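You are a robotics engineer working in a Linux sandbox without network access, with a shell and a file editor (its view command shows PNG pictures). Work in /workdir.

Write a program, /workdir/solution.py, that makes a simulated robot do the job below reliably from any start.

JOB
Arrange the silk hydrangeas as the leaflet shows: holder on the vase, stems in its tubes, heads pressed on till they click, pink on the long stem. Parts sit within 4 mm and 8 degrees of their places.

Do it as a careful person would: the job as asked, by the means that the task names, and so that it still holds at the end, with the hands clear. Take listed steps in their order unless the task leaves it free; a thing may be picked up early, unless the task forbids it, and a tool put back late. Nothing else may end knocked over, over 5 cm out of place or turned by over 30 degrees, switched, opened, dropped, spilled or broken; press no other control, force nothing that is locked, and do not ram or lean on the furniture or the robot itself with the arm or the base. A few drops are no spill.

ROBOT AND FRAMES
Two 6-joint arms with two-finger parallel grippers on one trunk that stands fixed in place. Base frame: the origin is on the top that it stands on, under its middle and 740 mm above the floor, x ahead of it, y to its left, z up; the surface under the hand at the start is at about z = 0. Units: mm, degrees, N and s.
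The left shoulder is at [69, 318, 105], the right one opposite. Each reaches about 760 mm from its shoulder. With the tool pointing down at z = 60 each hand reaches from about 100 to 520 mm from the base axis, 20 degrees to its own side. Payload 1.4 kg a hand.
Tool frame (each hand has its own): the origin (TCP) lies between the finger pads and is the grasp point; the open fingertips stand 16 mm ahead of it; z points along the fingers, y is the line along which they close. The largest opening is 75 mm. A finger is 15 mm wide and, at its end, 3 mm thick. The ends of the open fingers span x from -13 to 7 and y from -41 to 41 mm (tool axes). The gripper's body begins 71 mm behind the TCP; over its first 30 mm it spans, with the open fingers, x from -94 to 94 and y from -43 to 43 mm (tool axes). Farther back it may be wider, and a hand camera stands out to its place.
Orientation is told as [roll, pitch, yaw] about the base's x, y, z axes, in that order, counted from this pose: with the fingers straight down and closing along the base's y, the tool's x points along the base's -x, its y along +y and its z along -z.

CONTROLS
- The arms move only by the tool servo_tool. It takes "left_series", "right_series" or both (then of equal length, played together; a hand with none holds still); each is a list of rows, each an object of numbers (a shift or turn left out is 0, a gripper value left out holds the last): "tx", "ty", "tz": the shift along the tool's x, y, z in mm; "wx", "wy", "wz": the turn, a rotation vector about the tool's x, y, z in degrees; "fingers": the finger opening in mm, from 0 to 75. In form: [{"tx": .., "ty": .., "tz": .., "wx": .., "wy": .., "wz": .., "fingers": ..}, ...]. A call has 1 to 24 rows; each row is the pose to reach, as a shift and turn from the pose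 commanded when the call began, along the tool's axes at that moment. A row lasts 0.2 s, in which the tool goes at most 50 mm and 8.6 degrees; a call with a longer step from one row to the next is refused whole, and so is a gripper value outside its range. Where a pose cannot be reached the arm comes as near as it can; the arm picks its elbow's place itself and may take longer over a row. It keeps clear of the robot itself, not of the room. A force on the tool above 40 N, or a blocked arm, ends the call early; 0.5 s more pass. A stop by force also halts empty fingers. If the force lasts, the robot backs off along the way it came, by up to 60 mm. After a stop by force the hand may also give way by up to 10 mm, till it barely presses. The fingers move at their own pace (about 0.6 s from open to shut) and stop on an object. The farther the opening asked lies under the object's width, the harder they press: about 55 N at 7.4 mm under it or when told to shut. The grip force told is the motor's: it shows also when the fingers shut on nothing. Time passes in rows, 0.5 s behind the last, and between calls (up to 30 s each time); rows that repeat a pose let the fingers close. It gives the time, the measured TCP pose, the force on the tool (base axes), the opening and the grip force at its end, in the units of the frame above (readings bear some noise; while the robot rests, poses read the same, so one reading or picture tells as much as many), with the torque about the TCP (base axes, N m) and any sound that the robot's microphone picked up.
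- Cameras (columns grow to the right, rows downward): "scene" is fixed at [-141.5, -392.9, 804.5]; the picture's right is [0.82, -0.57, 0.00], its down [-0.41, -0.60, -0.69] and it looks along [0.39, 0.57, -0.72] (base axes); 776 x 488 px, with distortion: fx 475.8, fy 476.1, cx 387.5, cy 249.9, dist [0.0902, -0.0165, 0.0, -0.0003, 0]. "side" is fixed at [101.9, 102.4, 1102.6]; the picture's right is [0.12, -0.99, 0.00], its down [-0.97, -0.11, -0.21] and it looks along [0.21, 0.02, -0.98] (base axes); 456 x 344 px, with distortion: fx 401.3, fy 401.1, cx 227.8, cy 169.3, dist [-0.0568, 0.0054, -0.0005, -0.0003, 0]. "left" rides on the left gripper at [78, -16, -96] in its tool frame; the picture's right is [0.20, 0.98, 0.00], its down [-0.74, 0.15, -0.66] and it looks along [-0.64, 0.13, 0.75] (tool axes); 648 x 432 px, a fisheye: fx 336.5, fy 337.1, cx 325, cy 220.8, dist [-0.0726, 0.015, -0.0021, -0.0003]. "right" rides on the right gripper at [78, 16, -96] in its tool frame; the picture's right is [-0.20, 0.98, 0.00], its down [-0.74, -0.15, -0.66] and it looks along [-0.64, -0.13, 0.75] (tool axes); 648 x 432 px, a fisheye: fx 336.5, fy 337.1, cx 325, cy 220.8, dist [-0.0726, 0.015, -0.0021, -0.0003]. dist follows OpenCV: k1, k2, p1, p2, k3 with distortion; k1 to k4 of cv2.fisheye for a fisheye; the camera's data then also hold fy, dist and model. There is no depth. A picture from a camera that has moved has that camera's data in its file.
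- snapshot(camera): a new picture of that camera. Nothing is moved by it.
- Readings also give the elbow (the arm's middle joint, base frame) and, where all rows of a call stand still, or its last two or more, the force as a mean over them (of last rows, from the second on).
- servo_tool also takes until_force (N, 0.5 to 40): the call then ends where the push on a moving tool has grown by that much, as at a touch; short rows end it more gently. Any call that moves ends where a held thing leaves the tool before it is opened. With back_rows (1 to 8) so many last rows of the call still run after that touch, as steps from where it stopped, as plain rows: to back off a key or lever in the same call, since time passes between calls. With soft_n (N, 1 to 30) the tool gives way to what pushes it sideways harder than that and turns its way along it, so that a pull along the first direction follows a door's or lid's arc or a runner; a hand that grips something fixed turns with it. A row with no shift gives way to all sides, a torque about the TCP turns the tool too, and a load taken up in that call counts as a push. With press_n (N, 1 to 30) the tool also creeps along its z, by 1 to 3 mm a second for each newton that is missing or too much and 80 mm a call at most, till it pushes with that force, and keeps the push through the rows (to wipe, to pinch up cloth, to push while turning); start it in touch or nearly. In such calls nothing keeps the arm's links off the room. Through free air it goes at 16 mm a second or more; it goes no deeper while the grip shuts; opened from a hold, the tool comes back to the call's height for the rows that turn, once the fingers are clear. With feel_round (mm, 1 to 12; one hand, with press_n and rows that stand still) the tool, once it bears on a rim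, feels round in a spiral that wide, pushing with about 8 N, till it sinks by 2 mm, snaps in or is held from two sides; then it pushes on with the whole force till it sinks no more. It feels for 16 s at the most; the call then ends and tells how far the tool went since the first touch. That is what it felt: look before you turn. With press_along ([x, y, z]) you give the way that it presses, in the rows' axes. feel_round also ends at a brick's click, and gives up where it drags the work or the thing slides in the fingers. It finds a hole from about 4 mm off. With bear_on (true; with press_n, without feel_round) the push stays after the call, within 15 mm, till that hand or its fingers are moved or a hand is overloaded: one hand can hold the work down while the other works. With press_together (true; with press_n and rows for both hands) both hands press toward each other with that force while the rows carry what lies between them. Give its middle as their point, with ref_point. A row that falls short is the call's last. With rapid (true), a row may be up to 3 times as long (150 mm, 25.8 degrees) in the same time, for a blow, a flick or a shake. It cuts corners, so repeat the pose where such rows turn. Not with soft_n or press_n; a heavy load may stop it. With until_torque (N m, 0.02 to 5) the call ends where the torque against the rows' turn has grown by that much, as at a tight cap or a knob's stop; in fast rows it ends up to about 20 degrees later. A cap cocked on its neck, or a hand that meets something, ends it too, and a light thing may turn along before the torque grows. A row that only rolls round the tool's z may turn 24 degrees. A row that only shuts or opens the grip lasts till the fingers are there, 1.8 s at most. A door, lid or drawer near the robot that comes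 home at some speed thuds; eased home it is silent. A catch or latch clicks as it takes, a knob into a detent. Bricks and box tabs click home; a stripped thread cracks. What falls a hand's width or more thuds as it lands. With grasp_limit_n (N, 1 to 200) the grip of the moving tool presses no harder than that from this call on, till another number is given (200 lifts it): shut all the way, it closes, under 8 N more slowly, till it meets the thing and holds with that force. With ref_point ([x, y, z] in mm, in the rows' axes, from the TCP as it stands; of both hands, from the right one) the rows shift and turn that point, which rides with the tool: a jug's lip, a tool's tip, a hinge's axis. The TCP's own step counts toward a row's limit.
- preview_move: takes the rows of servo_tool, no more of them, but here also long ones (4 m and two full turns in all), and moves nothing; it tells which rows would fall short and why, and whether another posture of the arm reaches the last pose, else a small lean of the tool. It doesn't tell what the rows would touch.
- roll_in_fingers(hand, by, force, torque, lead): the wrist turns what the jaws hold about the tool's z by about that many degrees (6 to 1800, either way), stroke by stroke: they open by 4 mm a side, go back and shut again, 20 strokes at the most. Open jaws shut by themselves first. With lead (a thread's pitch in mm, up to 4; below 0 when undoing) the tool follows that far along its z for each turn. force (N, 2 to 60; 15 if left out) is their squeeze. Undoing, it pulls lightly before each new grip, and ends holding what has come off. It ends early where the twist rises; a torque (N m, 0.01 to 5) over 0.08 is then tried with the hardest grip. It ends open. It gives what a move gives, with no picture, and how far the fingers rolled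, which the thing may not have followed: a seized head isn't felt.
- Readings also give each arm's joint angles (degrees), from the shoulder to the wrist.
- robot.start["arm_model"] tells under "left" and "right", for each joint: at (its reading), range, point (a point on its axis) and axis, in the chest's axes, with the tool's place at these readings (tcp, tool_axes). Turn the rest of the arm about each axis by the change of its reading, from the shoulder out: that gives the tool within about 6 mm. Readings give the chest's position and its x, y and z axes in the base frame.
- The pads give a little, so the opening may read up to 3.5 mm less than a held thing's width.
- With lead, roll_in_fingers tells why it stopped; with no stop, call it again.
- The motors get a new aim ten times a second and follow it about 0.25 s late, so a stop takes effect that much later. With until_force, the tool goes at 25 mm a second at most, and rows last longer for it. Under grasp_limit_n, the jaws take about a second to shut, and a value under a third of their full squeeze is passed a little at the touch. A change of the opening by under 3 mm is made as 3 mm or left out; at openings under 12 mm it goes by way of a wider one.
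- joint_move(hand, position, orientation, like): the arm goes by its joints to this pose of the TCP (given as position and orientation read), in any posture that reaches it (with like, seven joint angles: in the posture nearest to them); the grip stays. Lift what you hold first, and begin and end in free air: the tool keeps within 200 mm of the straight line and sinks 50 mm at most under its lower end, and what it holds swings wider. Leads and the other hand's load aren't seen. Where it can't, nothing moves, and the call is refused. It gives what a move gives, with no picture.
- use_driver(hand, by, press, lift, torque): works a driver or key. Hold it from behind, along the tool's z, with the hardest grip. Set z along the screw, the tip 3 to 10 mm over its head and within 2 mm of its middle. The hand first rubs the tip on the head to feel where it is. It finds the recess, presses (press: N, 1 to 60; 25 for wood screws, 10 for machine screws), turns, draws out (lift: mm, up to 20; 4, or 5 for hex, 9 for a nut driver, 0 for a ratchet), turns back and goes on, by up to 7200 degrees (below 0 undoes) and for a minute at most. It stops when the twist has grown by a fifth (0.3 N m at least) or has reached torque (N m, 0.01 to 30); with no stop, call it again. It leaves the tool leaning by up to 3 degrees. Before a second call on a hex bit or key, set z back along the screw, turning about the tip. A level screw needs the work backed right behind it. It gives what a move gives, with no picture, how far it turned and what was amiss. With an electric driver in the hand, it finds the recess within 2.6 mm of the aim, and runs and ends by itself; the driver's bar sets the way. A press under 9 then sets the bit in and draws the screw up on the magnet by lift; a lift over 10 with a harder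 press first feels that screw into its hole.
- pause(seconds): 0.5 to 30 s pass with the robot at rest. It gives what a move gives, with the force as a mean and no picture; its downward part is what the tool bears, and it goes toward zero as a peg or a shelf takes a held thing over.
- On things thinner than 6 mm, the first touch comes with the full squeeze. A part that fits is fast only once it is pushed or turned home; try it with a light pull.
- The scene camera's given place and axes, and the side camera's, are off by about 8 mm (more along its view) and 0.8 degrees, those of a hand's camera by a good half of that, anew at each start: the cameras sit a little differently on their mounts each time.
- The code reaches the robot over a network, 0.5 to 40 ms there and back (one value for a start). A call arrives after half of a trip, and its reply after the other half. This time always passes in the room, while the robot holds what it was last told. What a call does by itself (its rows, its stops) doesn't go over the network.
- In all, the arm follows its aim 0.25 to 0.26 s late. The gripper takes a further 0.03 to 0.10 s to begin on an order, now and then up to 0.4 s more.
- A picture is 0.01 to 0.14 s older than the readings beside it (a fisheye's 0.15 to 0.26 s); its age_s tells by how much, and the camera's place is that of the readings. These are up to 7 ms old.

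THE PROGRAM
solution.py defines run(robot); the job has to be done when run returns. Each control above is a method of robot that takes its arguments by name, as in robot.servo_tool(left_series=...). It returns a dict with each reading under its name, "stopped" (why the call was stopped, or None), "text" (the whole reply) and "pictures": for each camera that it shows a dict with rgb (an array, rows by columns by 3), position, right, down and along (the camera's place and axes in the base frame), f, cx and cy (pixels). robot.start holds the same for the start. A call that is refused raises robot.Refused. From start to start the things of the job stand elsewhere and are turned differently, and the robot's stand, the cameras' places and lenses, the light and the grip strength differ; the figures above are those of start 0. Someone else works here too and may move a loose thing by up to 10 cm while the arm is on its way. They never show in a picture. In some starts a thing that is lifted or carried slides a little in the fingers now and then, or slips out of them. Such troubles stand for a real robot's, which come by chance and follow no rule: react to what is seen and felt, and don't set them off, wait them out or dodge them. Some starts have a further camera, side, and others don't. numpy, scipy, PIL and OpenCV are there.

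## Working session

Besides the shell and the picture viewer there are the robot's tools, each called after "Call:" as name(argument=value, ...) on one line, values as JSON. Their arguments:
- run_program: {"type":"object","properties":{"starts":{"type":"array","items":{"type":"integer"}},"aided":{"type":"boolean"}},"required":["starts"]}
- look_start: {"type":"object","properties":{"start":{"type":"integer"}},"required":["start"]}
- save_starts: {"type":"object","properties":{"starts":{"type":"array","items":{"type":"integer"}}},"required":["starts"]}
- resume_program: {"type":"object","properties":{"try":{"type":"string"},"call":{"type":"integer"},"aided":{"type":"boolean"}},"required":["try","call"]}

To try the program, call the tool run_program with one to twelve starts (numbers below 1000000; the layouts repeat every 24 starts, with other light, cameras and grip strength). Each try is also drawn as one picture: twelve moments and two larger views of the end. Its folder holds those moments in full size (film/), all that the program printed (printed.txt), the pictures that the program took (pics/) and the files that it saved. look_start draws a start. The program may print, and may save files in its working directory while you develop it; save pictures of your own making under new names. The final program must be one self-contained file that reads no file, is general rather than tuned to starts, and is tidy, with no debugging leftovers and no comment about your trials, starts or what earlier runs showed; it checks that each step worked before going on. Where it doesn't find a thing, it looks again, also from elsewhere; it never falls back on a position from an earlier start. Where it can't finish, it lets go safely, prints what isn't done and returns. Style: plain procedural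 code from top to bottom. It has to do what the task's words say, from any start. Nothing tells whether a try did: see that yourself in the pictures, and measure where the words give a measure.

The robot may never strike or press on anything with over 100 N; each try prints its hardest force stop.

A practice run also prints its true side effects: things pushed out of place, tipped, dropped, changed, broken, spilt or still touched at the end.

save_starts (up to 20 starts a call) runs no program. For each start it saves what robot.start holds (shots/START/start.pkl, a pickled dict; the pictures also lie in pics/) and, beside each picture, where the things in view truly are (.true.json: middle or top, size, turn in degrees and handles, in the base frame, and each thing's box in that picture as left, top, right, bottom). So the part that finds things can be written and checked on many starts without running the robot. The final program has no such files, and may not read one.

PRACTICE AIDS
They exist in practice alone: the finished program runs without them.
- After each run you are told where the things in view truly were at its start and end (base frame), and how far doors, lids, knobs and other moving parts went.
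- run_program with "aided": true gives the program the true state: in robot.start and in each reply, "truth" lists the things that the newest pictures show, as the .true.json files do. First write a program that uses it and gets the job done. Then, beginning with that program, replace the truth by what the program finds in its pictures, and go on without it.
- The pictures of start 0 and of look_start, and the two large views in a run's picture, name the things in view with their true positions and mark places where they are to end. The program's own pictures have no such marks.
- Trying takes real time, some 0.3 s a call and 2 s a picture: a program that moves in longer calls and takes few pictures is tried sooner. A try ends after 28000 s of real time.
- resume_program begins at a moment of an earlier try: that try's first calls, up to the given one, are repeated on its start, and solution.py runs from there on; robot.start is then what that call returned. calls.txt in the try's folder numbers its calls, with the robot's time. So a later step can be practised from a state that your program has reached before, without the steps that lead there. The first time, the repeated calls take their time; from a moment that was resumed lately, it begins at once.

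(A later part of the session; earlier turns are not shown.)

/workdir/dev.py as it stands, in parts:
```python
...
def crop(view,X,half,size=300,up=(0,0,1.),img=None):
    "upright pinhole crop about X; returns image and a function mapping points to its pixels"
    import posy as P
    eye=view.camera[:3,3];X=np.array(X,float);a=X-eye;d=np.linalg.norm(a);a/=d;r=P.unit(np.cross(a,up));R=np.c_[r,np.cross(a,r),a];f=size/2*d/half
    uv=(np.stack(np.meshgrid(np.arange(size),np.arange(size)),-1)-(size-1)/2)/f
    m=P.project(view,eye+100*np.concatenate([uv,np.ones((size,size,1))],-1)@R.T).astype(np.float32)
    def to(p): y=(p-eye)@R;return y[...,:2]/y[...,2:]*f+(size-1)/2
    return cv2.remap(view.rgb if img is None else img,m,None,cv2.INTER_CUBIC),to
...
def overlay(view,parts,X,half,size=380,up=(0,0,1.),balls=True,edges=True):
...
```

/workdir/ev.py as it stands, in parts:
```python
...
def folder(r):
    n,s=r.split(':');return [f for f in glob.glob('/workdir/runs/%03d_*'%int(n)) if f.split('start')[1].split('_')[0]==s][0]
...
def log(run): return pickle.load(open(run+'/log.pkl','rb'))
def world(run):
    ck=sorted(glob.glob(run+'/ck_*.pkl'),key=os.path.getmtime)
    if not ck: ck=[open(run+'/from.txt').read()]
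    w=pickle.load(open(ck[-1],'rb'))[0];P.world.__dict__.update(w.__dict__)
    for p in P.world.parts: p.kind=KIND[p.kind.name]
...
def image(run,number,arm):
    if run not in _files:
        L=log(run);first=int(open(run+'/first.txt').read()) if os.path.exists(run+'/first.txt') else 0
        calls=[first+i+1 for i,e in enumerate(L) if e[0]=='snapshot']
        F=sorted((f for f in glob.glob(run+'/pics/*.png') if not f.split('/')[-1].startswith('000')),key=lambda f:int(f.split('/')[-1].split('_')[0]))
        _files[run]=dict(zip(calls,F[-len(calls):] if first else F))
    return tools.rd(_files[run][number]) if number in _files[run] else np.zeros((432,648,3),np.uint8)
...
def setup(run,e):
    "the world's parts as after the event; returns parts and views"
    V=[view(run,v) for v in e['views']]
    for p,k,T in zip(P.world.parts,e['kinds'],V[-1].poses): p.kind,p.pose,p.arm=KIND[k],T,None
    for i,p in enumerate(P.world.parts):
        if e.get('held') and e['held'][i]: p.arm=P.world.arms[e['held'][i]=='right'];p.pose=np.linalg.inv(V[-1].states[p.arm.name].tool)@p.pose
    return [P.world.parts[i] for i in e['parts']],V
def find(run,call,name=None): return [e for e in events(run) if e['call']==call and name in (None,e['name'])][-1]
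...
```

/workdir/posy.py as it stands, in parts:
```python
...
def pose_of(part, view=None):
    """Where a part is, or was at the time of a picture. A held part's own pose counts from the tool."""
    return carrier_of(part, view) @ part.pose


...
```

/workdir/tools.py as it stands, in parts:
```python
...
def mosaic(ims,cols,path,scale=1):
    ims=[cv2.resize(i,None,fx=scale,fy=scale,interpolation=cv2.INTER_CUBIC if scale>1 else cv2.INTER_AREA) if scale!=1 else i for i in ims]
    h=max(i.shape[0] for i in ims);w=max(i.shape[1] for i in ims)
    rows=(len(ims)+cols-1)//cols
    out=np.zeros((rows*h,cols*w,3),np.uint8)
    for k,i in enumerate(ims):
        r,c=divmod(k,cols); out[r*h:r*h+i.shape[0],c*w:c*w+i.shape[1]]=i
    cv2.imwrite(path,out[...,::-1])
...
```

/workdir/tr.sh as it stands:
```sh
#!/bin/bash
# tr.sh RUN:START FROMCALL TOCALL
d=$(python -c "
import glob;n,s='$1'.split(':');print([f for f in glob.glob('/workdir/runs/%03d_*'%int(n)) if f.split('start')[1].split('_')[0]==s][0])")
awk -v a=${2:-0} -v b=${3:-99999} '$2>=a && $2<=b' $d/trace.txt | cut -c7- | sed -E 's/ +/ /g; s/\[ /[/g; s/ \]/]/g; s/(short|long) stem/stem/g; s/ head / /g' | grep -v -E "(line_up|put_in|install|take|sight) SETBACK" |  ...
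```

```bash
cd /workdir && ./tr.sh 13:1 511 555 | grep -v "line_up\|sight\|confirm <stem" | cut -c1-190; python - <<'E'
import ev,numpy as np,posy as P,dev,tools,cv2
run=ev.folder('13:1');ev.world(run);L=ev.log(run)
for i in range(682,692):
    n,k,r,s=L[i]
    if n=='servo_tool': print(i+1,r['right_position'],r['right_force'],r['right_gripper_width'],r['right_grasp_force'])
ims=[]
for c in (627,674):
    parts,V=ev.setup(run,ev.find(run,c));X=P.pose_of(parts[0],V[0])[:3,3]+[0,0,8]
    for v in V: ims.append(dev.overlay(v,parts,X,45 if c==627 else 28,360,balls=c==627))
v=V[1]
for n in (684,690):
    v.rgb=ev.image(run,n,'left');ims.insert(3 if n==684 else 9,dev.crop(v,X,40,360)[0])
tools.mosaic(ims,4,'tmp/a.png')
E
```

```text
 511 confirm <holder 1> [v507l v511r] 4 -> True (fit 0.57 cov 0.67) => [394.3 -56.3 79.4] az 17 tilt 1.0 moved [-0. -0.8 -0.3 -0.4 0.3 -0.5] 
 511 measure [<stem 6> <holder 1>] [v507l v511r] 1.50 [388. -66.7 94.2] az -117 tilt 19.8 moved [-0.3 0.1 -0.1 -0.1 -0. -0.] fit 0.78 ; [394.4 -56. 79.4] az 16 tilt 0.8 moved [0.1 0.3 0. 0.1
 511 misfit <stem 6> -> [0.7 0.6 3.5 0.4] 
 511 misfit <stem 6> -> [0.7 0.6 3.5 0.4] 
 511 checkpoint 2
 511 install <pink 2> <stem 7> .
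 511 locate <pink 2>
 518 confirm <pink 2> [v515r v518l] -> True (fit 0.49 cov 0.94) => [278.7 -392.5 21.4] az -55 tilt 2.7 moved [-1.1 0.8 -1.1 2.3 1.4 9.3] 
 518 choose <pink 2> -> plan(right cost 2.0 grip [33.2 -18.9 20.3 -17.2 -117.9 -25.5]) 
 518 take <pink 2> plan(right cost 2.0 grip [33.2 -18.9 20.3 -17.2 -117.9 -25.5])
 522 hold right width 75.0 grip 0
 523 confirm <pink 2> [v515r v518l v523r] 1 -> True (fit 0.49 cov 0.90) (fit 0.49 cov 0.96) => [278.7 -392.4 21.3] az -28 tilt 2.0 moved [-0. 0.1 -0.1 -1.2 0.4 0.] 
 534 creep right -> [-0.2 -0.4 -0.9 -2.4 1.2 -0.] F [-1. -0.6 0.4] 
 535 hold right width 53.6 grip 26
 535 lift <pink 2>
 541 creep right 6 2 -> [-0.3 0.9 -0.7 -0.5 -0.3 -2.1] F [-0.6 -1.8 -2.8] 
 542 confirm <pink 2> [v542r] 1.50 -> True (fit 0.57 cov 0.91) => [276.3 -392.3 54.1] az -8 tilt 3.5 moved [-3. 0.1 1. 0.3 2.1 -0.] 
 542 choose <pink 2> None 2.00 -> plan(right cost 0.8 grip [33.5 -19.3 18.2 -15.2 -116.4 -28.3]) 
 542 put_in <pink 2> plan(right cost 0.8 grip [33.5 -19.3 18.2 -15.2 -116.4 -28.3])
 551 confirm <pink 2> [v547l v550l v551r] 4 -> True (fit 0.59 cov 0.96) => [467.9 -55.6 243.1] az -7 tilt 16.8 moved [3.7 -1.4 -0.1 1.2 -4.2 -15.5] 
 551 measure [<pink 2> <stem 7>] [v547l v550l v551r] 1.50 [467.1 -54.9 243.3] az -3 tilt 17.7 moved [-0.8 0.8 -0. -1.1 1.1 0.] fit 0.56 ; [407.1 -55.8 94.2] az 0 tilt 21.5 moved [0.1 -0. -0.
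 551 choose <pink 2> None [0.] 1.00 -> plan(right cost 1.0 grip [31.9 -19.8 21. 0.1 -122.1 -37.6]) 
683 [476.6, -65.6, 260.6] [1.6, 0.7, 1.5] 53.6 27.0
685 [474.7, -64.0, 258.0] [0.5, 0.2, 3.6] 53.5 26.9
686 [475.7, -64.7, 256.7] [-2.6, -1.7, 1.5] 53.5 27.0
687 [478.6, -63.2, 255.9] [3.4, 0.4, 7.9] 53.5 26.9
688 [482.4, -61.4, 255.1] [4.4, 0.5, 10.5] 53.5 26.0
689 [483.6, -60.9, 257.7] [-1.5, -1.4, -0.1] 53.5 26.4
691 [483.6, -60.9, 257.8] [0.4, -0.4, -0.2] 74.5 0.0
692 [477.9, -66.8, 265.4] [3.3, 1.8, 0.3] 74.5 0.1
```

```bash
cd /workdir && ls && wc -l src/*.py && cat src/00_head.py src/10_geom.py src/20_arm.py src/25_body.py
```

```text
__pycache__
build.py
cache.py
cal.py
cal2.py
design.py
dev.py
dev2.py
ed.py
edge.py
ev.py
fing.py
fitk.py
g_fing.py
g_grip.py
g_holder.py
g_stem.py
geo.py
kin0.py
lib0.py
pics
posy.py
runs
sfm.py
shots
solution.py
src
start0
t1.py
t10.py
t11.py
t12.py
t13.py
t14.py
t15.py
t16.py
t17.py
t18.py
t19.py
t2.py
t20.py
t3.py
t4.py
t5.py
t6.py
t7.py
t8.py
t9.py
tmp
tools.py
tr.sh
   26 src/00_head.py
   69 src/10_geom.py
  156 src/20_arm.py
   46 src/25_body.py
   75 src/30_cam.py
  103 src/40_cal.py
   93 src/45_parts.py
  310 src/46_find.py
  155 src/50_path.py
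   37 src/60_survey.py
  103 src/65_look.py
  112 src/70_plan.py
  112 src/80_handle.py
   41 src/90_run.py
 1438 total
"""Arranges the silk hydrangeas: holder on the vase, stems in its tubes, heads on the stems.

The hands first look over the table and calibrate both arms from those pictures. Each part is then
found by its colour, measured by its outline, picked up by whichever arm can bring it to its place,
and lined up there while the other hand watches from the side.

Lengths are in mm and angles in degrees. A pose is a 4 x 4 matrix; most functions take stacks.
"""
from types import SimpleNamespace as Record

import cv2
import numpy as np
from numpy.linalg import inv, norm
from scipy import ndimage, sparse
from scipy.sparse.linalg import spsolve
from scipy.spatial.transform import Rotation

UP = np.array([0.0, 0.0, 1.0])
world = Record()
dice = np.random.default_rng(1)


class Setback(Exception):
    """A step did not work out; it may be tried again."""


# ---------------------------------------------------------------- poses

def unit(v):
    return v / (norm(v, axis=-1, keepdims=True) + 1e-12)


def dot(a, b):
    return (a * b).sum(-1)


def angle(a, b):
    return np.degrees(np.arccos(np.clip(dot(unit(a), unit(b)), -1, 1)))


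def heading(azimuth, elevation=0.0):
    a, e = np.broadcast_arrays(np.radians(azimuth), np.radians(elevation))
    return np.stack([np.cos(a) * np.cos(e), np.sin(a) * np.cos(e), np.sin(e)], -1)


def shift(x=0.0, y=0.0, z=0.0):
    offset = np.stack(np.broadcast_arrays(x, y, z), -1)
    pose = np.tile(np.eye(4), offset.shape[:-1] + (1, 1))
    pose[..., :3, 3] = offset
    return pose


def spin(axis, degrees):
    """A turn about the axis "x", "y" or "z"."""
    i, j = {"x": (1, 2), "y": (2, 0), "z": (0, 1)}[axis]
    a = np.radians(degrees)
    pose = np.tile(np.eye(4), np.shape(a) + (1, 1))
    pose[..., i, i] = pose[..., j, j] = np.cos(a)
    pose[..., j, i], pose[..., i, j] = np.sin(a), -np.sin(a)
    return pose


def from_step(step):
    """The pose for a shift and a rotation vector."""
    step = np.asarray(step, float)
    pose = shift(*np.moveaxis(step[..., :3], -1, 0))
    turn = Rotation.from_rotvec(step[..., 3:].reshape(-1, 3), degrees=True)
    pose[..., :3, :3] = turn.as_matrix().reshape(step.shape[:-1] + (3, 3))
    return pose


def to_step(pose):
    turn = Rotation.from_matrix(pose[..., :3, :3].reshape(-1, 3, 3)).as_rotvec(degrees=True)
    return np.concatenate([pose[..., :3, 3], turn.reshape(pose.shape[:-2] + (3,))], -1)


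def frame(origin, z, toward_x):
    z = unit(np.asarray(z, float))
    y = unit(np.cross(z, toward_x))
    columns = np.stack(np.broadcast_arrays(np.cross(y, z), y, z, origin), -1)
    pose = np.tile(np.eye(4), columns.shape[:-2] + (1, 1))
    pose[..., :3, :] = columns
    return pose


def carry(pose, points):
    """Points (rows) given in the axes of a pose, told in the base frame."""
    return points @ np.swapaxes(pose[..., :3, :3], -1, -2) + pose[..., None, :3, 3]


def lifted(pose, offset):
    """The pose moved by an offset along the base's axes."""
    return shift(*np.moveaxis(np.asarray(offset, float), -1, 0)) @ pose


# ---------------------------------------------------------------- the arms

LOWEST = np.array([-148.0, -88, 22, -88, -84, -118])
HIGHEST = np.array([148.0, 118, 175, 88, 84, 118])
TOOL = spin("y", 180) @ shift(44, 0, 166.3)
LAG = np.array([(-.36, -1.1, -.92, -.85, -.58, -.55), (.38, .84, .7, .78, .58, .55)])  # command less angle, either way
STIFFNESS = np.radians([80, 80, 80, 40, 10, 10])  # N m per degree
PLAY = np.array([0.17, 0.1, 0.1, 0.1, 0.09, 0.08])

# An arm's calibration: joint offsets, sag per N m, play, camera mount and foot; usual values, spread.
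USUAL = np.array([[0] * 6, [0, .04, .04, .2, .6, .05], [.17, .1, .1, .1, .13, .08], [0] * 6, [0] * 6])
SPREAD = np.array([[1.5, 1, 1, 2.5, 2.5, 2.5], [.01, .02, .02, .2, .3, .2], [.03] * 6,
                   [5, 5, 5, .35, .35, .35], [2.5, 2.5, 2.5, .3, .3, .01]])


def new_arm(name):
    side = 1 if name == "left" else -1
    mount = frame([78.2, -16.2 * side, -96.35], [-0.6422, 0.1333 * side, 0.7549],
                  [0.2031 * side, 0.9792, 0])
    return Record(name=name, side=side, home=shift(60, 300 * side, 105), mount=mount,
                  calibration=USUAL.astype(float), q=None, sent=None, pull=np.zeros(6), lag=LAG.copy(),
                  droop=np.zeros(6), held=None, claim=np.zeros((0, 4)))


def links(q):
    """Poses of the turret, upper arm, forearm, two wrist links and tool, from the arm's foot."""
    turret = spin("z", q[..., 0])
    upper = turret @ shift(20) @ spin("y", q[..., 1])
    fore = upper @ shift(0, 0, 264) @ spin("y", q[..., 2] - 90)
    wrist = fore @ shift(245, 0, 60) @ spin("y", q[..., 3] - 90)
    palm = wrist @ shift(0, 0, -74) @ spin("x", -q[..., 4])
    return turret, upper, fore, wrist, palm, palm @ spin("z", -q[..., 5]) @ TOOL


def solve_joints(foot, tool):
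    """The joint angles for a tool pose; NaN where it is too far off."""
    flange = inv(foot) @ tool @ inv(TOOL)
    turret = np.degrees(np.arctan2(flange[..., 1, 3], flange[..., 0, 3]))
    m = spin("z", -turret) @ flange
    pitch = np.arctan2(m[..., 0, 2], m[..., 2, 2])
    out, up = m[..., 0, 3] - 20 + 74 * np.sin(pitch), m[..., 2, 3] + 74 * np.cos(pitch)
    fore = np.hypot(245, 60)
    cosine = (out ** 2 + up ** 2 - 264 ** 2 - fore ** 2) / (2 * 264 * fore)
    bend = np.arccos(np.where(abs(cosine) <= 1, cosine, np.nan))
    shoulder = np.arctan2(out, up) - np.arctan2(fore * np.sin(bend), 264 + fore * np.cos(bend))
    elbow = bend + np.arctan2(60, 245)
    return np.degrees(np.stack([
        np.radians(turret), shoulder, elbow, pitch + np.pi - shoulder - elbow,
        np.arcsin(np.clip(m[..., 1, 2], -1, 1)), -np.arctan2(m[..., 1, 0], m[..., 1, 1])], -1))


def weight_torques(q):
    """Roughly what the arm's own weight puts on each joint, in N m."""
    turret, upper, fore, wrist, palm, tool = links(q)
    centres = [carry(link, np.array([centre]))[..., 0, :] for link, centre in (
        (upper, (0, 0, 132)), (fore, (122, 0, 30)), (wrist, (0, 0, -37)), (palm, (0, 0, 0)),
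        (tool, (-39, 0, -106)))]
    hinges = [(upper, upper[..., :3, 1]), (fore, fore[..., :3, 1]), (wrist, wrist[..., :3, 1]),
              (palm, -palm[..., :3, 0]), (palm, tool[..., :3, 2])]
    torques = np.zeros(q.shape)
    for j, (link, axis) in enumerate(hinges):
        for centre, kg in list(zip(centres, (1.3, 0.9, 0.45, 0.35, 0.8)))[j:]:
            torques[..., j + 1] += dot(np.cross(centre - link[..., :3, 3], -9.81e-3 * kg * UP), axis)
    return torques


def misreading(calibration, q, pull):
    """True joint angles less the read ones. Weight, or else the last motion, takes up a joint's play."""
    offset, sag, play = np.moveaxis(calibration, -2, 0)[:3]
    torque = weight_torques(q)
    return offset + sag * torque + play * np.tanh(25 * torque - 2 * pull)


def foot_of(arm):
    return arm.home @ from_step(arm.calibration[4])


def true_joints(arm):
    return arm.q + misreading(arm.calibration, arm.q, arm.pull)


def tool_at(arm, q):
    return foot_of(arm) @ links(q)[-1]


def joints_for(arm, tool):
    return solve_joints(foot_of(arm), tool)


def leeway(arm, q):
    """How far the true joint angles are from the nearest limit."""
    motors = q - arm.calibration[0]
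    return np.nan_to_num(np.minimum(motors - LOWEST, HIGHEST - motors).min(-1), nan=-99)


def tool_of(arm):
    return tool_at(arm, true_joints(arm))


def other(arm):
    return world.arms[world.arms[0] is arm]


def take_readings(reply):
    """Notes each arm's motor angles, and at which end of its play each joint rests."""
    for arm in world.arms:
        tool = shift(*reply[arm.name + "_position"])
        tool[:3, :3] = Rotation.from_euler("xyz", reply[arm.name + "_orientation"], degrees=True).as_matrix()
        tool = tool @ spin("y", 180)
        read = np.delete(np.array(reply[arm.name + "_joint angles"], float), 2) - [0, 0, 0, 0, 90, 0]
        read[[0, 4, 5]] *= -arm.side
        solved = solve_joints(arm.home, tool)
        q = np.where(abs(solved - read) < 0.2, (solved + read) / 2, read)
        if arm.q is not None:
            arm.pull = np.clip(arm.pull + (q - arm.q) / PLAY, -1, 1)
        arm.q, arm.sent = q, q if arm.sent is None else arm.sent
        arm.width = reply[arm.name + "_gripper_width"]
        arm.force = np.array(reply[arm.name + "_force"])


def send(arm, path, fingers=None, **options):
    """Plays a list of motor angles, one row each, and returns the last reply."""
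    for first in range(0, len(path), 24):
        part = np.array(path[first:first + 24])
        steps = to_step(inv(links(arm.sent)[-1]) @ links(part)[-1])
        rows = [dict(zip(("tx", "ty", "tz", "wx", "wy", "wz"), step.tolist())) for step in steps]
        if fingers is not None:
            rows = [dict(row, fingers=float(fingers)) for row in rows]
        reply = world.robot.servo_tool(**{arm.name + "_series": rows}, **options)
        world.clicks += "click" in reply["text"]
        cut_short = reply["stopped"] or "out of reach" in reply["text"]
        arm.sent = None if cut_short else part[-1]
        take_readings(reply)
        if cut_short:
            raise Setback(f"the {arm.name} arm was stopped: {reply['stopped'] or 'out of reach'}")
    return reply


def hold(arm, rows=3, **options):
    return send(arm, [arm.sent] * rows, **options)


def sweep(arm, corners, pace=32.0, settle=0):
    """Moves through true joint angles, straight in joint space and at most pace mm a row."""
    path, start = [], arm.sent
    for corner in corners:
        end = corner - misreading(arm.calibration, corner, 0)
        tools = links(np.linspace(start, end, 21))[-1]
        steps = to_step(inv(tools[:-1]) @ tools[1:])
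        effort = 20 * max(norm(steps[:, :3], axis=1).max(), 4.2 * norm(steps[:, 3:], axis=1).max())
        share = np.linspace(0, 1, int(1.3 * effort / pace) + 3)[1:, None]
        path += list(start + (end - start) * (share - 0.3 * np.sin(2 * np.pi * share) / (2 * np.pi)))
        start = end
    send(arm, path + [start] * settle)


# ---------------------------------------------------------------- the room the arms take up

# Balls (x, y, z, radius). A finger's y counts from its pad; its first five balls are the tip.
FINGER_BALLS = np.array(
    [(x, 1.5, 13, 3.2) for x in (-3, 3.5)] + [(x, 2.2, 5, 4.5) for x in (-11, -4, 3)]
    + [(x, 3.2, -6, 6) for x in (-17, -8, 1.5)] + [(x, 6, -20, 8.5) for x in (-25, -13, -1)]
    + [(x, 10, -38, 12) for x in (-36, -20, -4)] + [(x, 12, -59, 16) for x in (-80, -56, -32, -8)])
PALM_BALLS = np.array(
    [(x, y, -82, 21) for x in (-78, -44, -10) for y in (-27, 0, 27)] + [(-44, 0, z, 35) for z in (-112, -150)])
WRIST_BALLS = np.array([(0, 0, 0, 42), (0, 0, -60, 40), (62, 0, -70, 42)])
FORE_BALLS = np.array([(0, 0, 0, 52)] + [(x, 0, 58, 40) for x in (30, 80, 135, 190)])
UPPER_BALLS = np.array([(0, 0, z, 42) for z in (0, 55, 110, 165, 215)])
TURRET_BALLS = np.array([(0, 0, -85, 48), (5, 0, -40, 48)])
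MAST_BALLS = np.array([(35 - 0.17 * z, 0, z, 52 if z < 100 else 36) for z in range(20, 700, 45)])
TRUNK_COUNT = len(UPPER_BALLS) + len(TURRET_BALLS)


def carry_balls(pose, balls):
    centres = carry(pose, balls[:, :3])
    return np.concatenate([centres, np.broadcast_to(balls[:, 3:], centres.shape[:-1] + (1,))], -1)


def hand_balls(arm, width):
    """The gripper and its camera, in the tool's axes; the ten fingertip balls come first."""
    finger = FINGER_BALLS + [0, width / 2, 0, 0]
    fingers = np.stack([finger, finger * [1, -1, 1, 1]], 1).reshape(-1, 4)
    camera = carry(arm.mount @ from_step(arm.calibration[3]), np.array([(0, 0, -10)]))[0]
    bracket = np.linspace([-10, 0, -122, 10], [*camera, 10], 6)[1:-1]
    return np.vstack([fingers, PALM_BALLS, bracket, [*camera, 20]])


def arm_balls(arm, q, width):
    """The whole arm at true joint angles, from the fingertips to the foot."""
    turret, upper, fore, wrist, _, tool = (foot_of(arm) @ link for link in links(q))
    return np.concatenate([carry_balls(tool, hand_balls(arm, width)), carry_balls(wrist, WRIST_BALLS),
                           carry_balls(fore, FORE_BALLS), carry_balls(upper, UPPER_BALLS),
                           carry_balls(turret, TURRET_BALLS)], -2)


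def gaps(balls, others):
    """For each ball, the distance from its surface to that of the nearest of the others."""
    a, b = balls[..., :3], others[..., :3]
    squares = dot(a, a)[..., None] - 2 * a @ np.swapaxes(b, -1, -2) + dot(b, b)[..., None, :]
    return (np.sqrt(np.maximum(squares, 0)) - others[..., None, :, 3]).min(-1, initial=999) - balls[..., 3]
```

```bash
cd /workdir && cat src/30_cam.py src/40_cal.py src/45_parts.py
```

```text
# ---------------------------------------------------------------- pictures

# Cuts through a finger, from the tip back: z, the far edge's x, thickness.
FINGER = np.array([(16, -5, 3), (2, -17, 5.5), (-12, -26, 8), (-32, -39, 17), (-52, -54, 25), (-69, -94, 25)])


def project(view, points):
    """The pixels of points of the base frame."""
    x, y, z = np.moveaxis((points - view.camera[:3, 3]) @ view.camera[:3, :3], -1, 0)
    off = np.hypot(x, y) + 1e-9
    theta = np.minimum(np.arctan2(off, z), 1.5)
    scale = theta * np.polyval(view.lens, theta ** 2) / off
    return np.stack([x * scale, y * scale], -1) * view.focal + view.centre


def rays(view, pixels):
    """Directions in the camera's axes."""
    flat = (pixels - view.centre) / view.focal
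    theta = off = norm(flat, axis=-1, keepdims=True)
    for _ in range(8):
        theta = off / np.polyval(view.lens, theta ** 2)
    return np.concatenate([unit(flat) * np.sin(theta), np.cos(theta)], -1)


def pick(image, pixels):
    """The image's values at the nearest pixels; those of its border outside."""
    column = np.clip(pixels[..., 0] + 0.5, 0, image.shape[1] - 1).astype(int)
    row = np.clip(pixels[..., 1] + 0.5, 0, image.shape[0] - 1).astype(int)
    return image[row, column]


def camera_pose(arm, calibration, q, pull):
    joints = q + misreading(calibration, q, pull)
    mount = arm.mount @ from_step(calibration[..., 3, :])
    return arm.home @ from_step(calibration[..., 4, :]) @ links(joints)[-1] @ mount


def finger_mask(view, tool, width):
    """Where the hand's own fingers are in its picture."""
    mask = np.zeros(view.rgb.shape[:2], np.uint8)
    pieces = [[(x, y, z) for x in (-94, -44, 6.5) for y in np.linspace(-44, 44, 9) for z in (-67, -80)]]
    for side in (-1, 1):
        cuts = [[(x, side * (width / 2 + y), z) for x in (far, 6.5) for y in (0, thick)]
                for z, far, thick in FINGER]
        pieces += [a + b for a, b in zip(cuts, cuts[1:])]
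    for corners in pieces:
        pixels = project(view, carry(tool, np.array(corners)))
        cv2.fillConvexPoly(mask, cv2.convexHull(pixels.round().astype(np.int32)), 1)
    return mask


def snapshot(arm):
    picture = world.robot.snapshot(camera=arm.name)["pictures"][arm.name]
    view = Record(arm=arm, rgb=np.ascontiguousarray(picture["rgb"]), lens=np.r_[picture["dist"][3::-1], 1],
                  focal=np.array([picture["f"], picture["fy"]]), centre=np.array([picture["cx"], picture["cy"]]),
                  states={a.name: Record(q=a.q, pull=a.pull, width=a.width) for a in world.arms})
    develop(view)
    return view


def develop(view):
    """Works out where the camera and both tools stood, and which pixels show the room."""
    own = view.states[view.arm.name]
    view.camera = camera_pose(view.arm, view.arm.calibration, own.q, own.pull)
    for arm in world.arms:
        state = view.states[arm.name]
        state.joints = state.q + misreading(arm.calibration, state.q, state.pull)
        state.tool = tool_at(arm, state.joints)
    rows, columns = np.indices(view.rgb.shape[:2])
    blind = finger_mask(view, own.tool, own.width)
    blind[np.hypot(columns - view.centre[0], rows - view.centre[1]) > 0.98 * view.focal[0]] = 1
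    blind[[0, -1]] = blind[:, [0, -1]] = 1
    view.clear = cv2.dilate(blind, np.ones((7, 7))) == 0


# ---------------------------------------------------------------- calibration

def keypoints(view):
    sift = cv2.SIFT_create(nfeatures=1500, contrastThreshold=0.012)
    mask = cv2.erode(view.clear.astype(np.uint8), np.ones((15, 15)))
    keys, words = sift.detectAndCompute(cv2.cvtColor(view.rgb, cv2.COLOR_RGB2GRAY), mask)
    if len(keys) < 2:
        return np.tile(UP, (2, 1)), np.zeros((2, 128), np.float32)
    pixels = np.array([key.pt for key in keys]) - 0.25
    return rays(view, pixels), np.sqrt(words / words.sum(1, keepdims=True))


def matches(view_a, view_b, keys_a, keys_b):
    """Index pairs of keypoints that look alike and fit one relative pose of the two cameras."""
    alike = keys_a[1] @ keys_b[1].T
    i, j = np.arange(len(alike)), alike.argmax(1)
    best, good = alike[i, j], alike.argmax(0)[j] == i
    alike[i, j] = 0
    a, b = keys_a[0], keys_b[0][j]
    across = np.cross(a @ view_a.camera[:3, :3].T, b @ view_b.camera[:3, :3].T)
    good &= (1 - best < 0.64 * (1 - alike.max(1))) & (angle(a, b) > 1)
    good &= abs(across @ unit(view_b.camera[:3, 3] - view_a.camera[:3, 3])) < 0.15
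    if good.sum() < 12:
        return []
    a, b = a[good], b[good]
    _, fits = cv2.findEssentialMat(a[:, :2] / a[:, 2:], b[:, :2] / b[:, 2:], np.eye(3),
                                   cv2.USAC_MAGSAC, 0.999, 1.2 / view_a.focal[0])
    if fits is None or fits.sum() < 10:
        return []
    return np.c_[i, j][good][fits.ravel() > 0]


def landmarks(views):
    """Spots seen in three pictures or more: their rough places, and each sighting's view, spot and ray."""
    keys = [keypoints(view) for view in views]
    first = np.cumsum([0] + [len(k[0]) for k in keys])
    pairs = np.array([pair + first[[a, b]] for a in range(len(views)) for b in range(a)
                      for pair in matches(views[a], views[b], keys[a], keys[b])]).reshape(-1, 2)
    graph = sparse.coo_matrix((np.ones(len(pairs)), pairs.T), shape=(first[-1], first[-1]))
    label = sparse.csgraph.connected_components(graph, directed=False)[1]
    owner, ray = np.repeat(np.arange(len(views)), np.diff(first)), np.vstack([k[0] for k in keys])
    cameras = np.array([view.camera for view in views])
    spots, sightings = [], []
    for group in np.flatnonzero(np.bincount(label) >= 3):
        members = np.flatnonzero(label == group)
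        members = members[np.bincount(owner[members])[owner[members]] == 1]
        if len(members) < 3:
            continue
        eyes = cameras[owner[members], :3, 3]
        ways = np.einsum("nij,nj->ni", cameras[owner[members], :3, :3], ray[members])
        across = np.eye(3) - ways[:, :, None] * ways[:, None]
        spot = np.linalg.solve(across.sum(0) + 1e-9 * np.eye(3), np.einsum("nij,nj->i", across, eyes))
        depth = dot(spot - eyes, ways)
        if depth.min() > 60 and depth.max() < 1500:
            sightings += [(member, len(spots)) for member in members]
            spots.append(spot)
    if len(spots) < 100:
        raise Setback("the pictures show too little to calibrate the arms")
    members, which = np.array(sightings).T
    return np.array(spots), owner[members], which, ray[members]


def calibrate(views):
    """Bundle adjustment of both arms' calibrations and of the landmarks, which it returns."""
    spots, owner, which, ray = landmarks(views)
    sideways = unit(np.cross(ray, [0, 1, 0]))
    sideways = np.stack([sideways, np.cross(ray, sideways)], 1) * views[0].focal[0]
    usual = np.r_[USUAL.ravel(), USUAL.ravel(), np.zeros(6 * len(views))]
    spread = np.r_[SPREAD.ravel(), SPREAD.ravel(), np.full(6 * len(views), 0.07)]
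    x = usual.copy()
    slots = np.array([np.r_[30 * (view.arm.side < 0) + np.arange(30), 60 + 6 * k + np.arange(6)]
                      for k, view in enumerate(views)])
    columns = np.repeat(np.c_[slots[owner], len(x) + 3 * which[:, None] + np.arange(3)], 2, 0)
    for tolerance in np.r_[np.geomspace(40, 0.7, 14), [0.7] * 4]:
        tried = x[slots][:, None] + 1e-3 * np.eye(37, 36, -1)
        cameras = np.array([camera_pose(view.arm, t[:, :30].reshape(-1, 5, 6),
                                        view.states[view.arm.name].q + t[:, 30:], view.states[view.arm.name].pull)
                            for view, t in zip(views, tried)])
        slopes = to_step(inv(cameras[:, :1]) @ cameras[:, 1:]) / 1e-3
        turns = cameras[owner, 0, :3, :3]
        seen = np.einsum("nji,nj->ni", turns, spots[which] - cameras[owner, 0, :3, 3])
        way = unit(seen)
        miss = np.einsum("nij,nj->ni", sideways, way)
        weight = (dot(way, ray) > 0.5) / (1 + dot(miss, miss) / (2 * tolerance) ** 2) / (0.6 * tolerance)
        by_seen = (sideways - miss[:, :, None] * way[:, None]) * (weight / norm(seen, axis=1))[:, None, None]
        by_camera = np.concatenate([-by_seen, np.radians(np.cross(by_seen, seen[:, None]))], 2)
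        block = np.concatenate([by_camera @ slopes[owner].swapaxes(1, 2), by_seen @ turns.swapaxes(1, 2)], 2)
        jacobian = sparse.csr_matrix((block.ravel(), columns.ravel(), 39 * np.arange(len(columns) + 1)),
                                     shape=(len(columns), len(x) + spots.size))
        stiffness = np.r_[spread ** -2.0, np.full(spots.size, 1e-5)]
        gradient = jacobian.T @ (miss * weight[:, None]).ravel()
        gradient[:len(x)] += (x - usual) / spread ** 2
        step = spsolve((jacobian.T @ jacobian + sparse.diags(stiffness)).tocsc(), -gradient,
                       permc_spec="MMD_AT_PLUS_A")
        x += step[:len(x)]
        spots += np.clip(step[len(x):].reshape(-1, 3), -200, 200)
    for arm, calibration in zip(world.arms, x[:60].reshape(2, 5, 6)):
        arm.calibration = calibration
    for view in views:
        develop(view)
    return spots[np.bincount(which, norm(miss, axis=1) < 1.2) >= 3]


# ---------------------------------------------------------------- the parts

# Each kind has balls that fill it and rods whose edges can be seen. Its z runs up through it, from the
# vase's rim, the underside of the holder's disc, a stem's foot or the mouth of a head's socket.
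# A stem's x points between its leaves, and a tube's x outward.
TUBES = spin("z", np.array([0, 120, 240])) @ shift(22, 0, 42.5) @ spin("y", 17)
VASE_HEIGHT, PLUG, TUBE_DEPTH, PIN, BLOOM = 80.0, 9.5, 30.0, 10.5, 44.0
GREEN, GOLD, PURPLE, WHITE, WOOD = range(5)


def ring(count, radius, z, size):
    return np.c_[radius * heading(np.arange(count) * 360 / count) + z * UP, np.full(count, size)]


def rod(low, high, radius, sides=0, low_rim=0, high_rim=0, pose=np.eye(4), hollow=False):
    """A cylinder along z, and how many points of each side and of each rim are looked for."""
    marks = [(low + (high - low) * (k + 0.5) / sides, 0, side) for k in range(sides) for side in (-1, 1)]
    for z, end, count in ((low, -1, low_rim), (high, 1, high_rim)):
        marks += [(z, end, 2 * np.pi * (k + 0.5) / count) for k in range(count)]
    return Record(pose=pose, low=low, high=high, radius=radius, hollow=hollow, marks=np.array(marks).reshape(-1, 3))


def new_kind(name, colour, balls, rods, core, sights, green=0, domes=(), **more):
    """A search starts from its core, and a picture of it should show its sights. Its last balls may be green.

    It is nowhere thicker than bulk, leans by lean when it rests, and goes depth far into its place.
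    The fingers open to opening for it, shut on thickness and press with squeeze newtons.
    """
    colours = np.array([colour] * (len(balls) - green) + [GREEN] * green)
    return Record(name=name, colour=colour, colours=colours, balls=balls, rods=rods, core=np.array(core, float),
                  sights=np.array(sights, float), domes=domes, **more)


def stem_kind(name, length):
    leaf = [(12, 0), (20, -9), (20, 9), (29, -11), (29, 0), (29, 11), (38, -6), (38, 6), (47, 0)]
    leaves = [(*(out * heading(side) + across * heading(side + 90) + (41.5 + 0.2 * out) * UP), 2)
              for side in (-33, 33) for out, across in leaf]
    neck = length - PIN
    balls = np.vstack([np.linspace((0, 0, 3, 3), (0, 0, neck - 2, 3), int(neck / 7)), (0, 0, length - 2.1, 2.1), leaves])
    rods = [rod(2, neck - 6, 3, int(length / 5)), rod(neck - 1.5, neck, 4.7, 1, 0, 10), rod(neck + 1, length - 2, 2.1, 3)]
    return new_kind(name, GREEN, balls, rods, (0, 0, 44, 3), [(0, 0, 5), (25, 0, 47), (0, 0, 70), (0, 0, length)],
                    domes=[(3, -3), (length - 2.1, 2.1)],
                    length=length, bulk=24, lean=50, depth=TUBE_DEPTH, opening=26, thickness=6, squeeze=40)


def head_kind(name, colour):
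    petals = np.c_[26 * heading(137.5 * np.arange(24), np.degrees(np.arcsin(np.linspace(-0.8, 0.97, 24)))), [3] * 24]
    balls = np.vstack([(0, 0, BLOOM, 27), petals + [0, 0, BLOOM, 0], [(0, 0, z, 5.5) for z in (4, 8, 12)]])
    return new_kind(name, colour, balls, [rod(0, 12, 6, 5, 14)], (0, 0, BLOOM, 22), [(0, 0, 4), (0, 0, 75)],
                    green=3, bulk=33, lean=0, depth=PIN, opening=75, thickness=55, squeeze=30)


VASE = new_kind(
    "vase", PURPLE, np.vstack([ring(8, 22, -7, 5), ring(10, 30, -24, 12), ring(14, 38, -41, 13), (0, 0, -40, 30)]),
    [rod(-4, 0, 30.8, 0, 0, 40), rod(-1, 0, 24, 0, 0, 40, hollow=True)],
    (0, 0, -36, 30), ring(4, 50, -20, 0)[:, :3], bulk=60, lean=0)
HOLDER = new_kind(
    "holder", GOLD, np.vstack([ring(9, 23.5, 5, 5.5), ring(6, 13, 0.3, 9.5),
                               *carry_balls(TUBES, np.array([(0, 0, z, 6.9) for z in (-5, -14, -23)]))]),
    [rod(0, 9.6, 29, 1, 36, 36), rod(-PLUG, 0, 22, 2, 30)] + [rod(-36, 0, 6.9, 8, 0, 14, tube) for tube in TUBES],
    (0, 0, 8, 12), [*TUBES[:, :3, 3], (0, 0, 10)], bulk=33, lean=0, depth=PLUG, opening=30, thickness=13.8,
    squeeze=40)
LONG_STEM, SHORT_STEM = stem_kind("long stem", 135), stem_kind("short stem", 98)
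PINK_HEAD, WHITE_HEAD = head_kind("pink head", PURPLE), head_kind("white head", WHITE)


def is_head(kind):
    return kind is PINK_HEAD or kind is WHITE_HEAD


def known_parts():
    return [part for part in world.parts if part.pose is not None]


def core_of(part):
    return carry(pose_of(part), part.kind.core[None, :3])[0]


def pose_of(part, view=None):
    """Where a part is, or was at the time of a picture. A held part's own pose counts from the tool."""
    return carrier_of(part, view) @ part.pose


def carrier_of(part, view):
    if part.arm is None:
        return np.eye(4)
    return tool_of(part.arm) if view is None else view.states[part.arm.name].tool


def balls_of(part, view=None):
    return carry_balls(pose_of(part, view), part.kind.balls)
```

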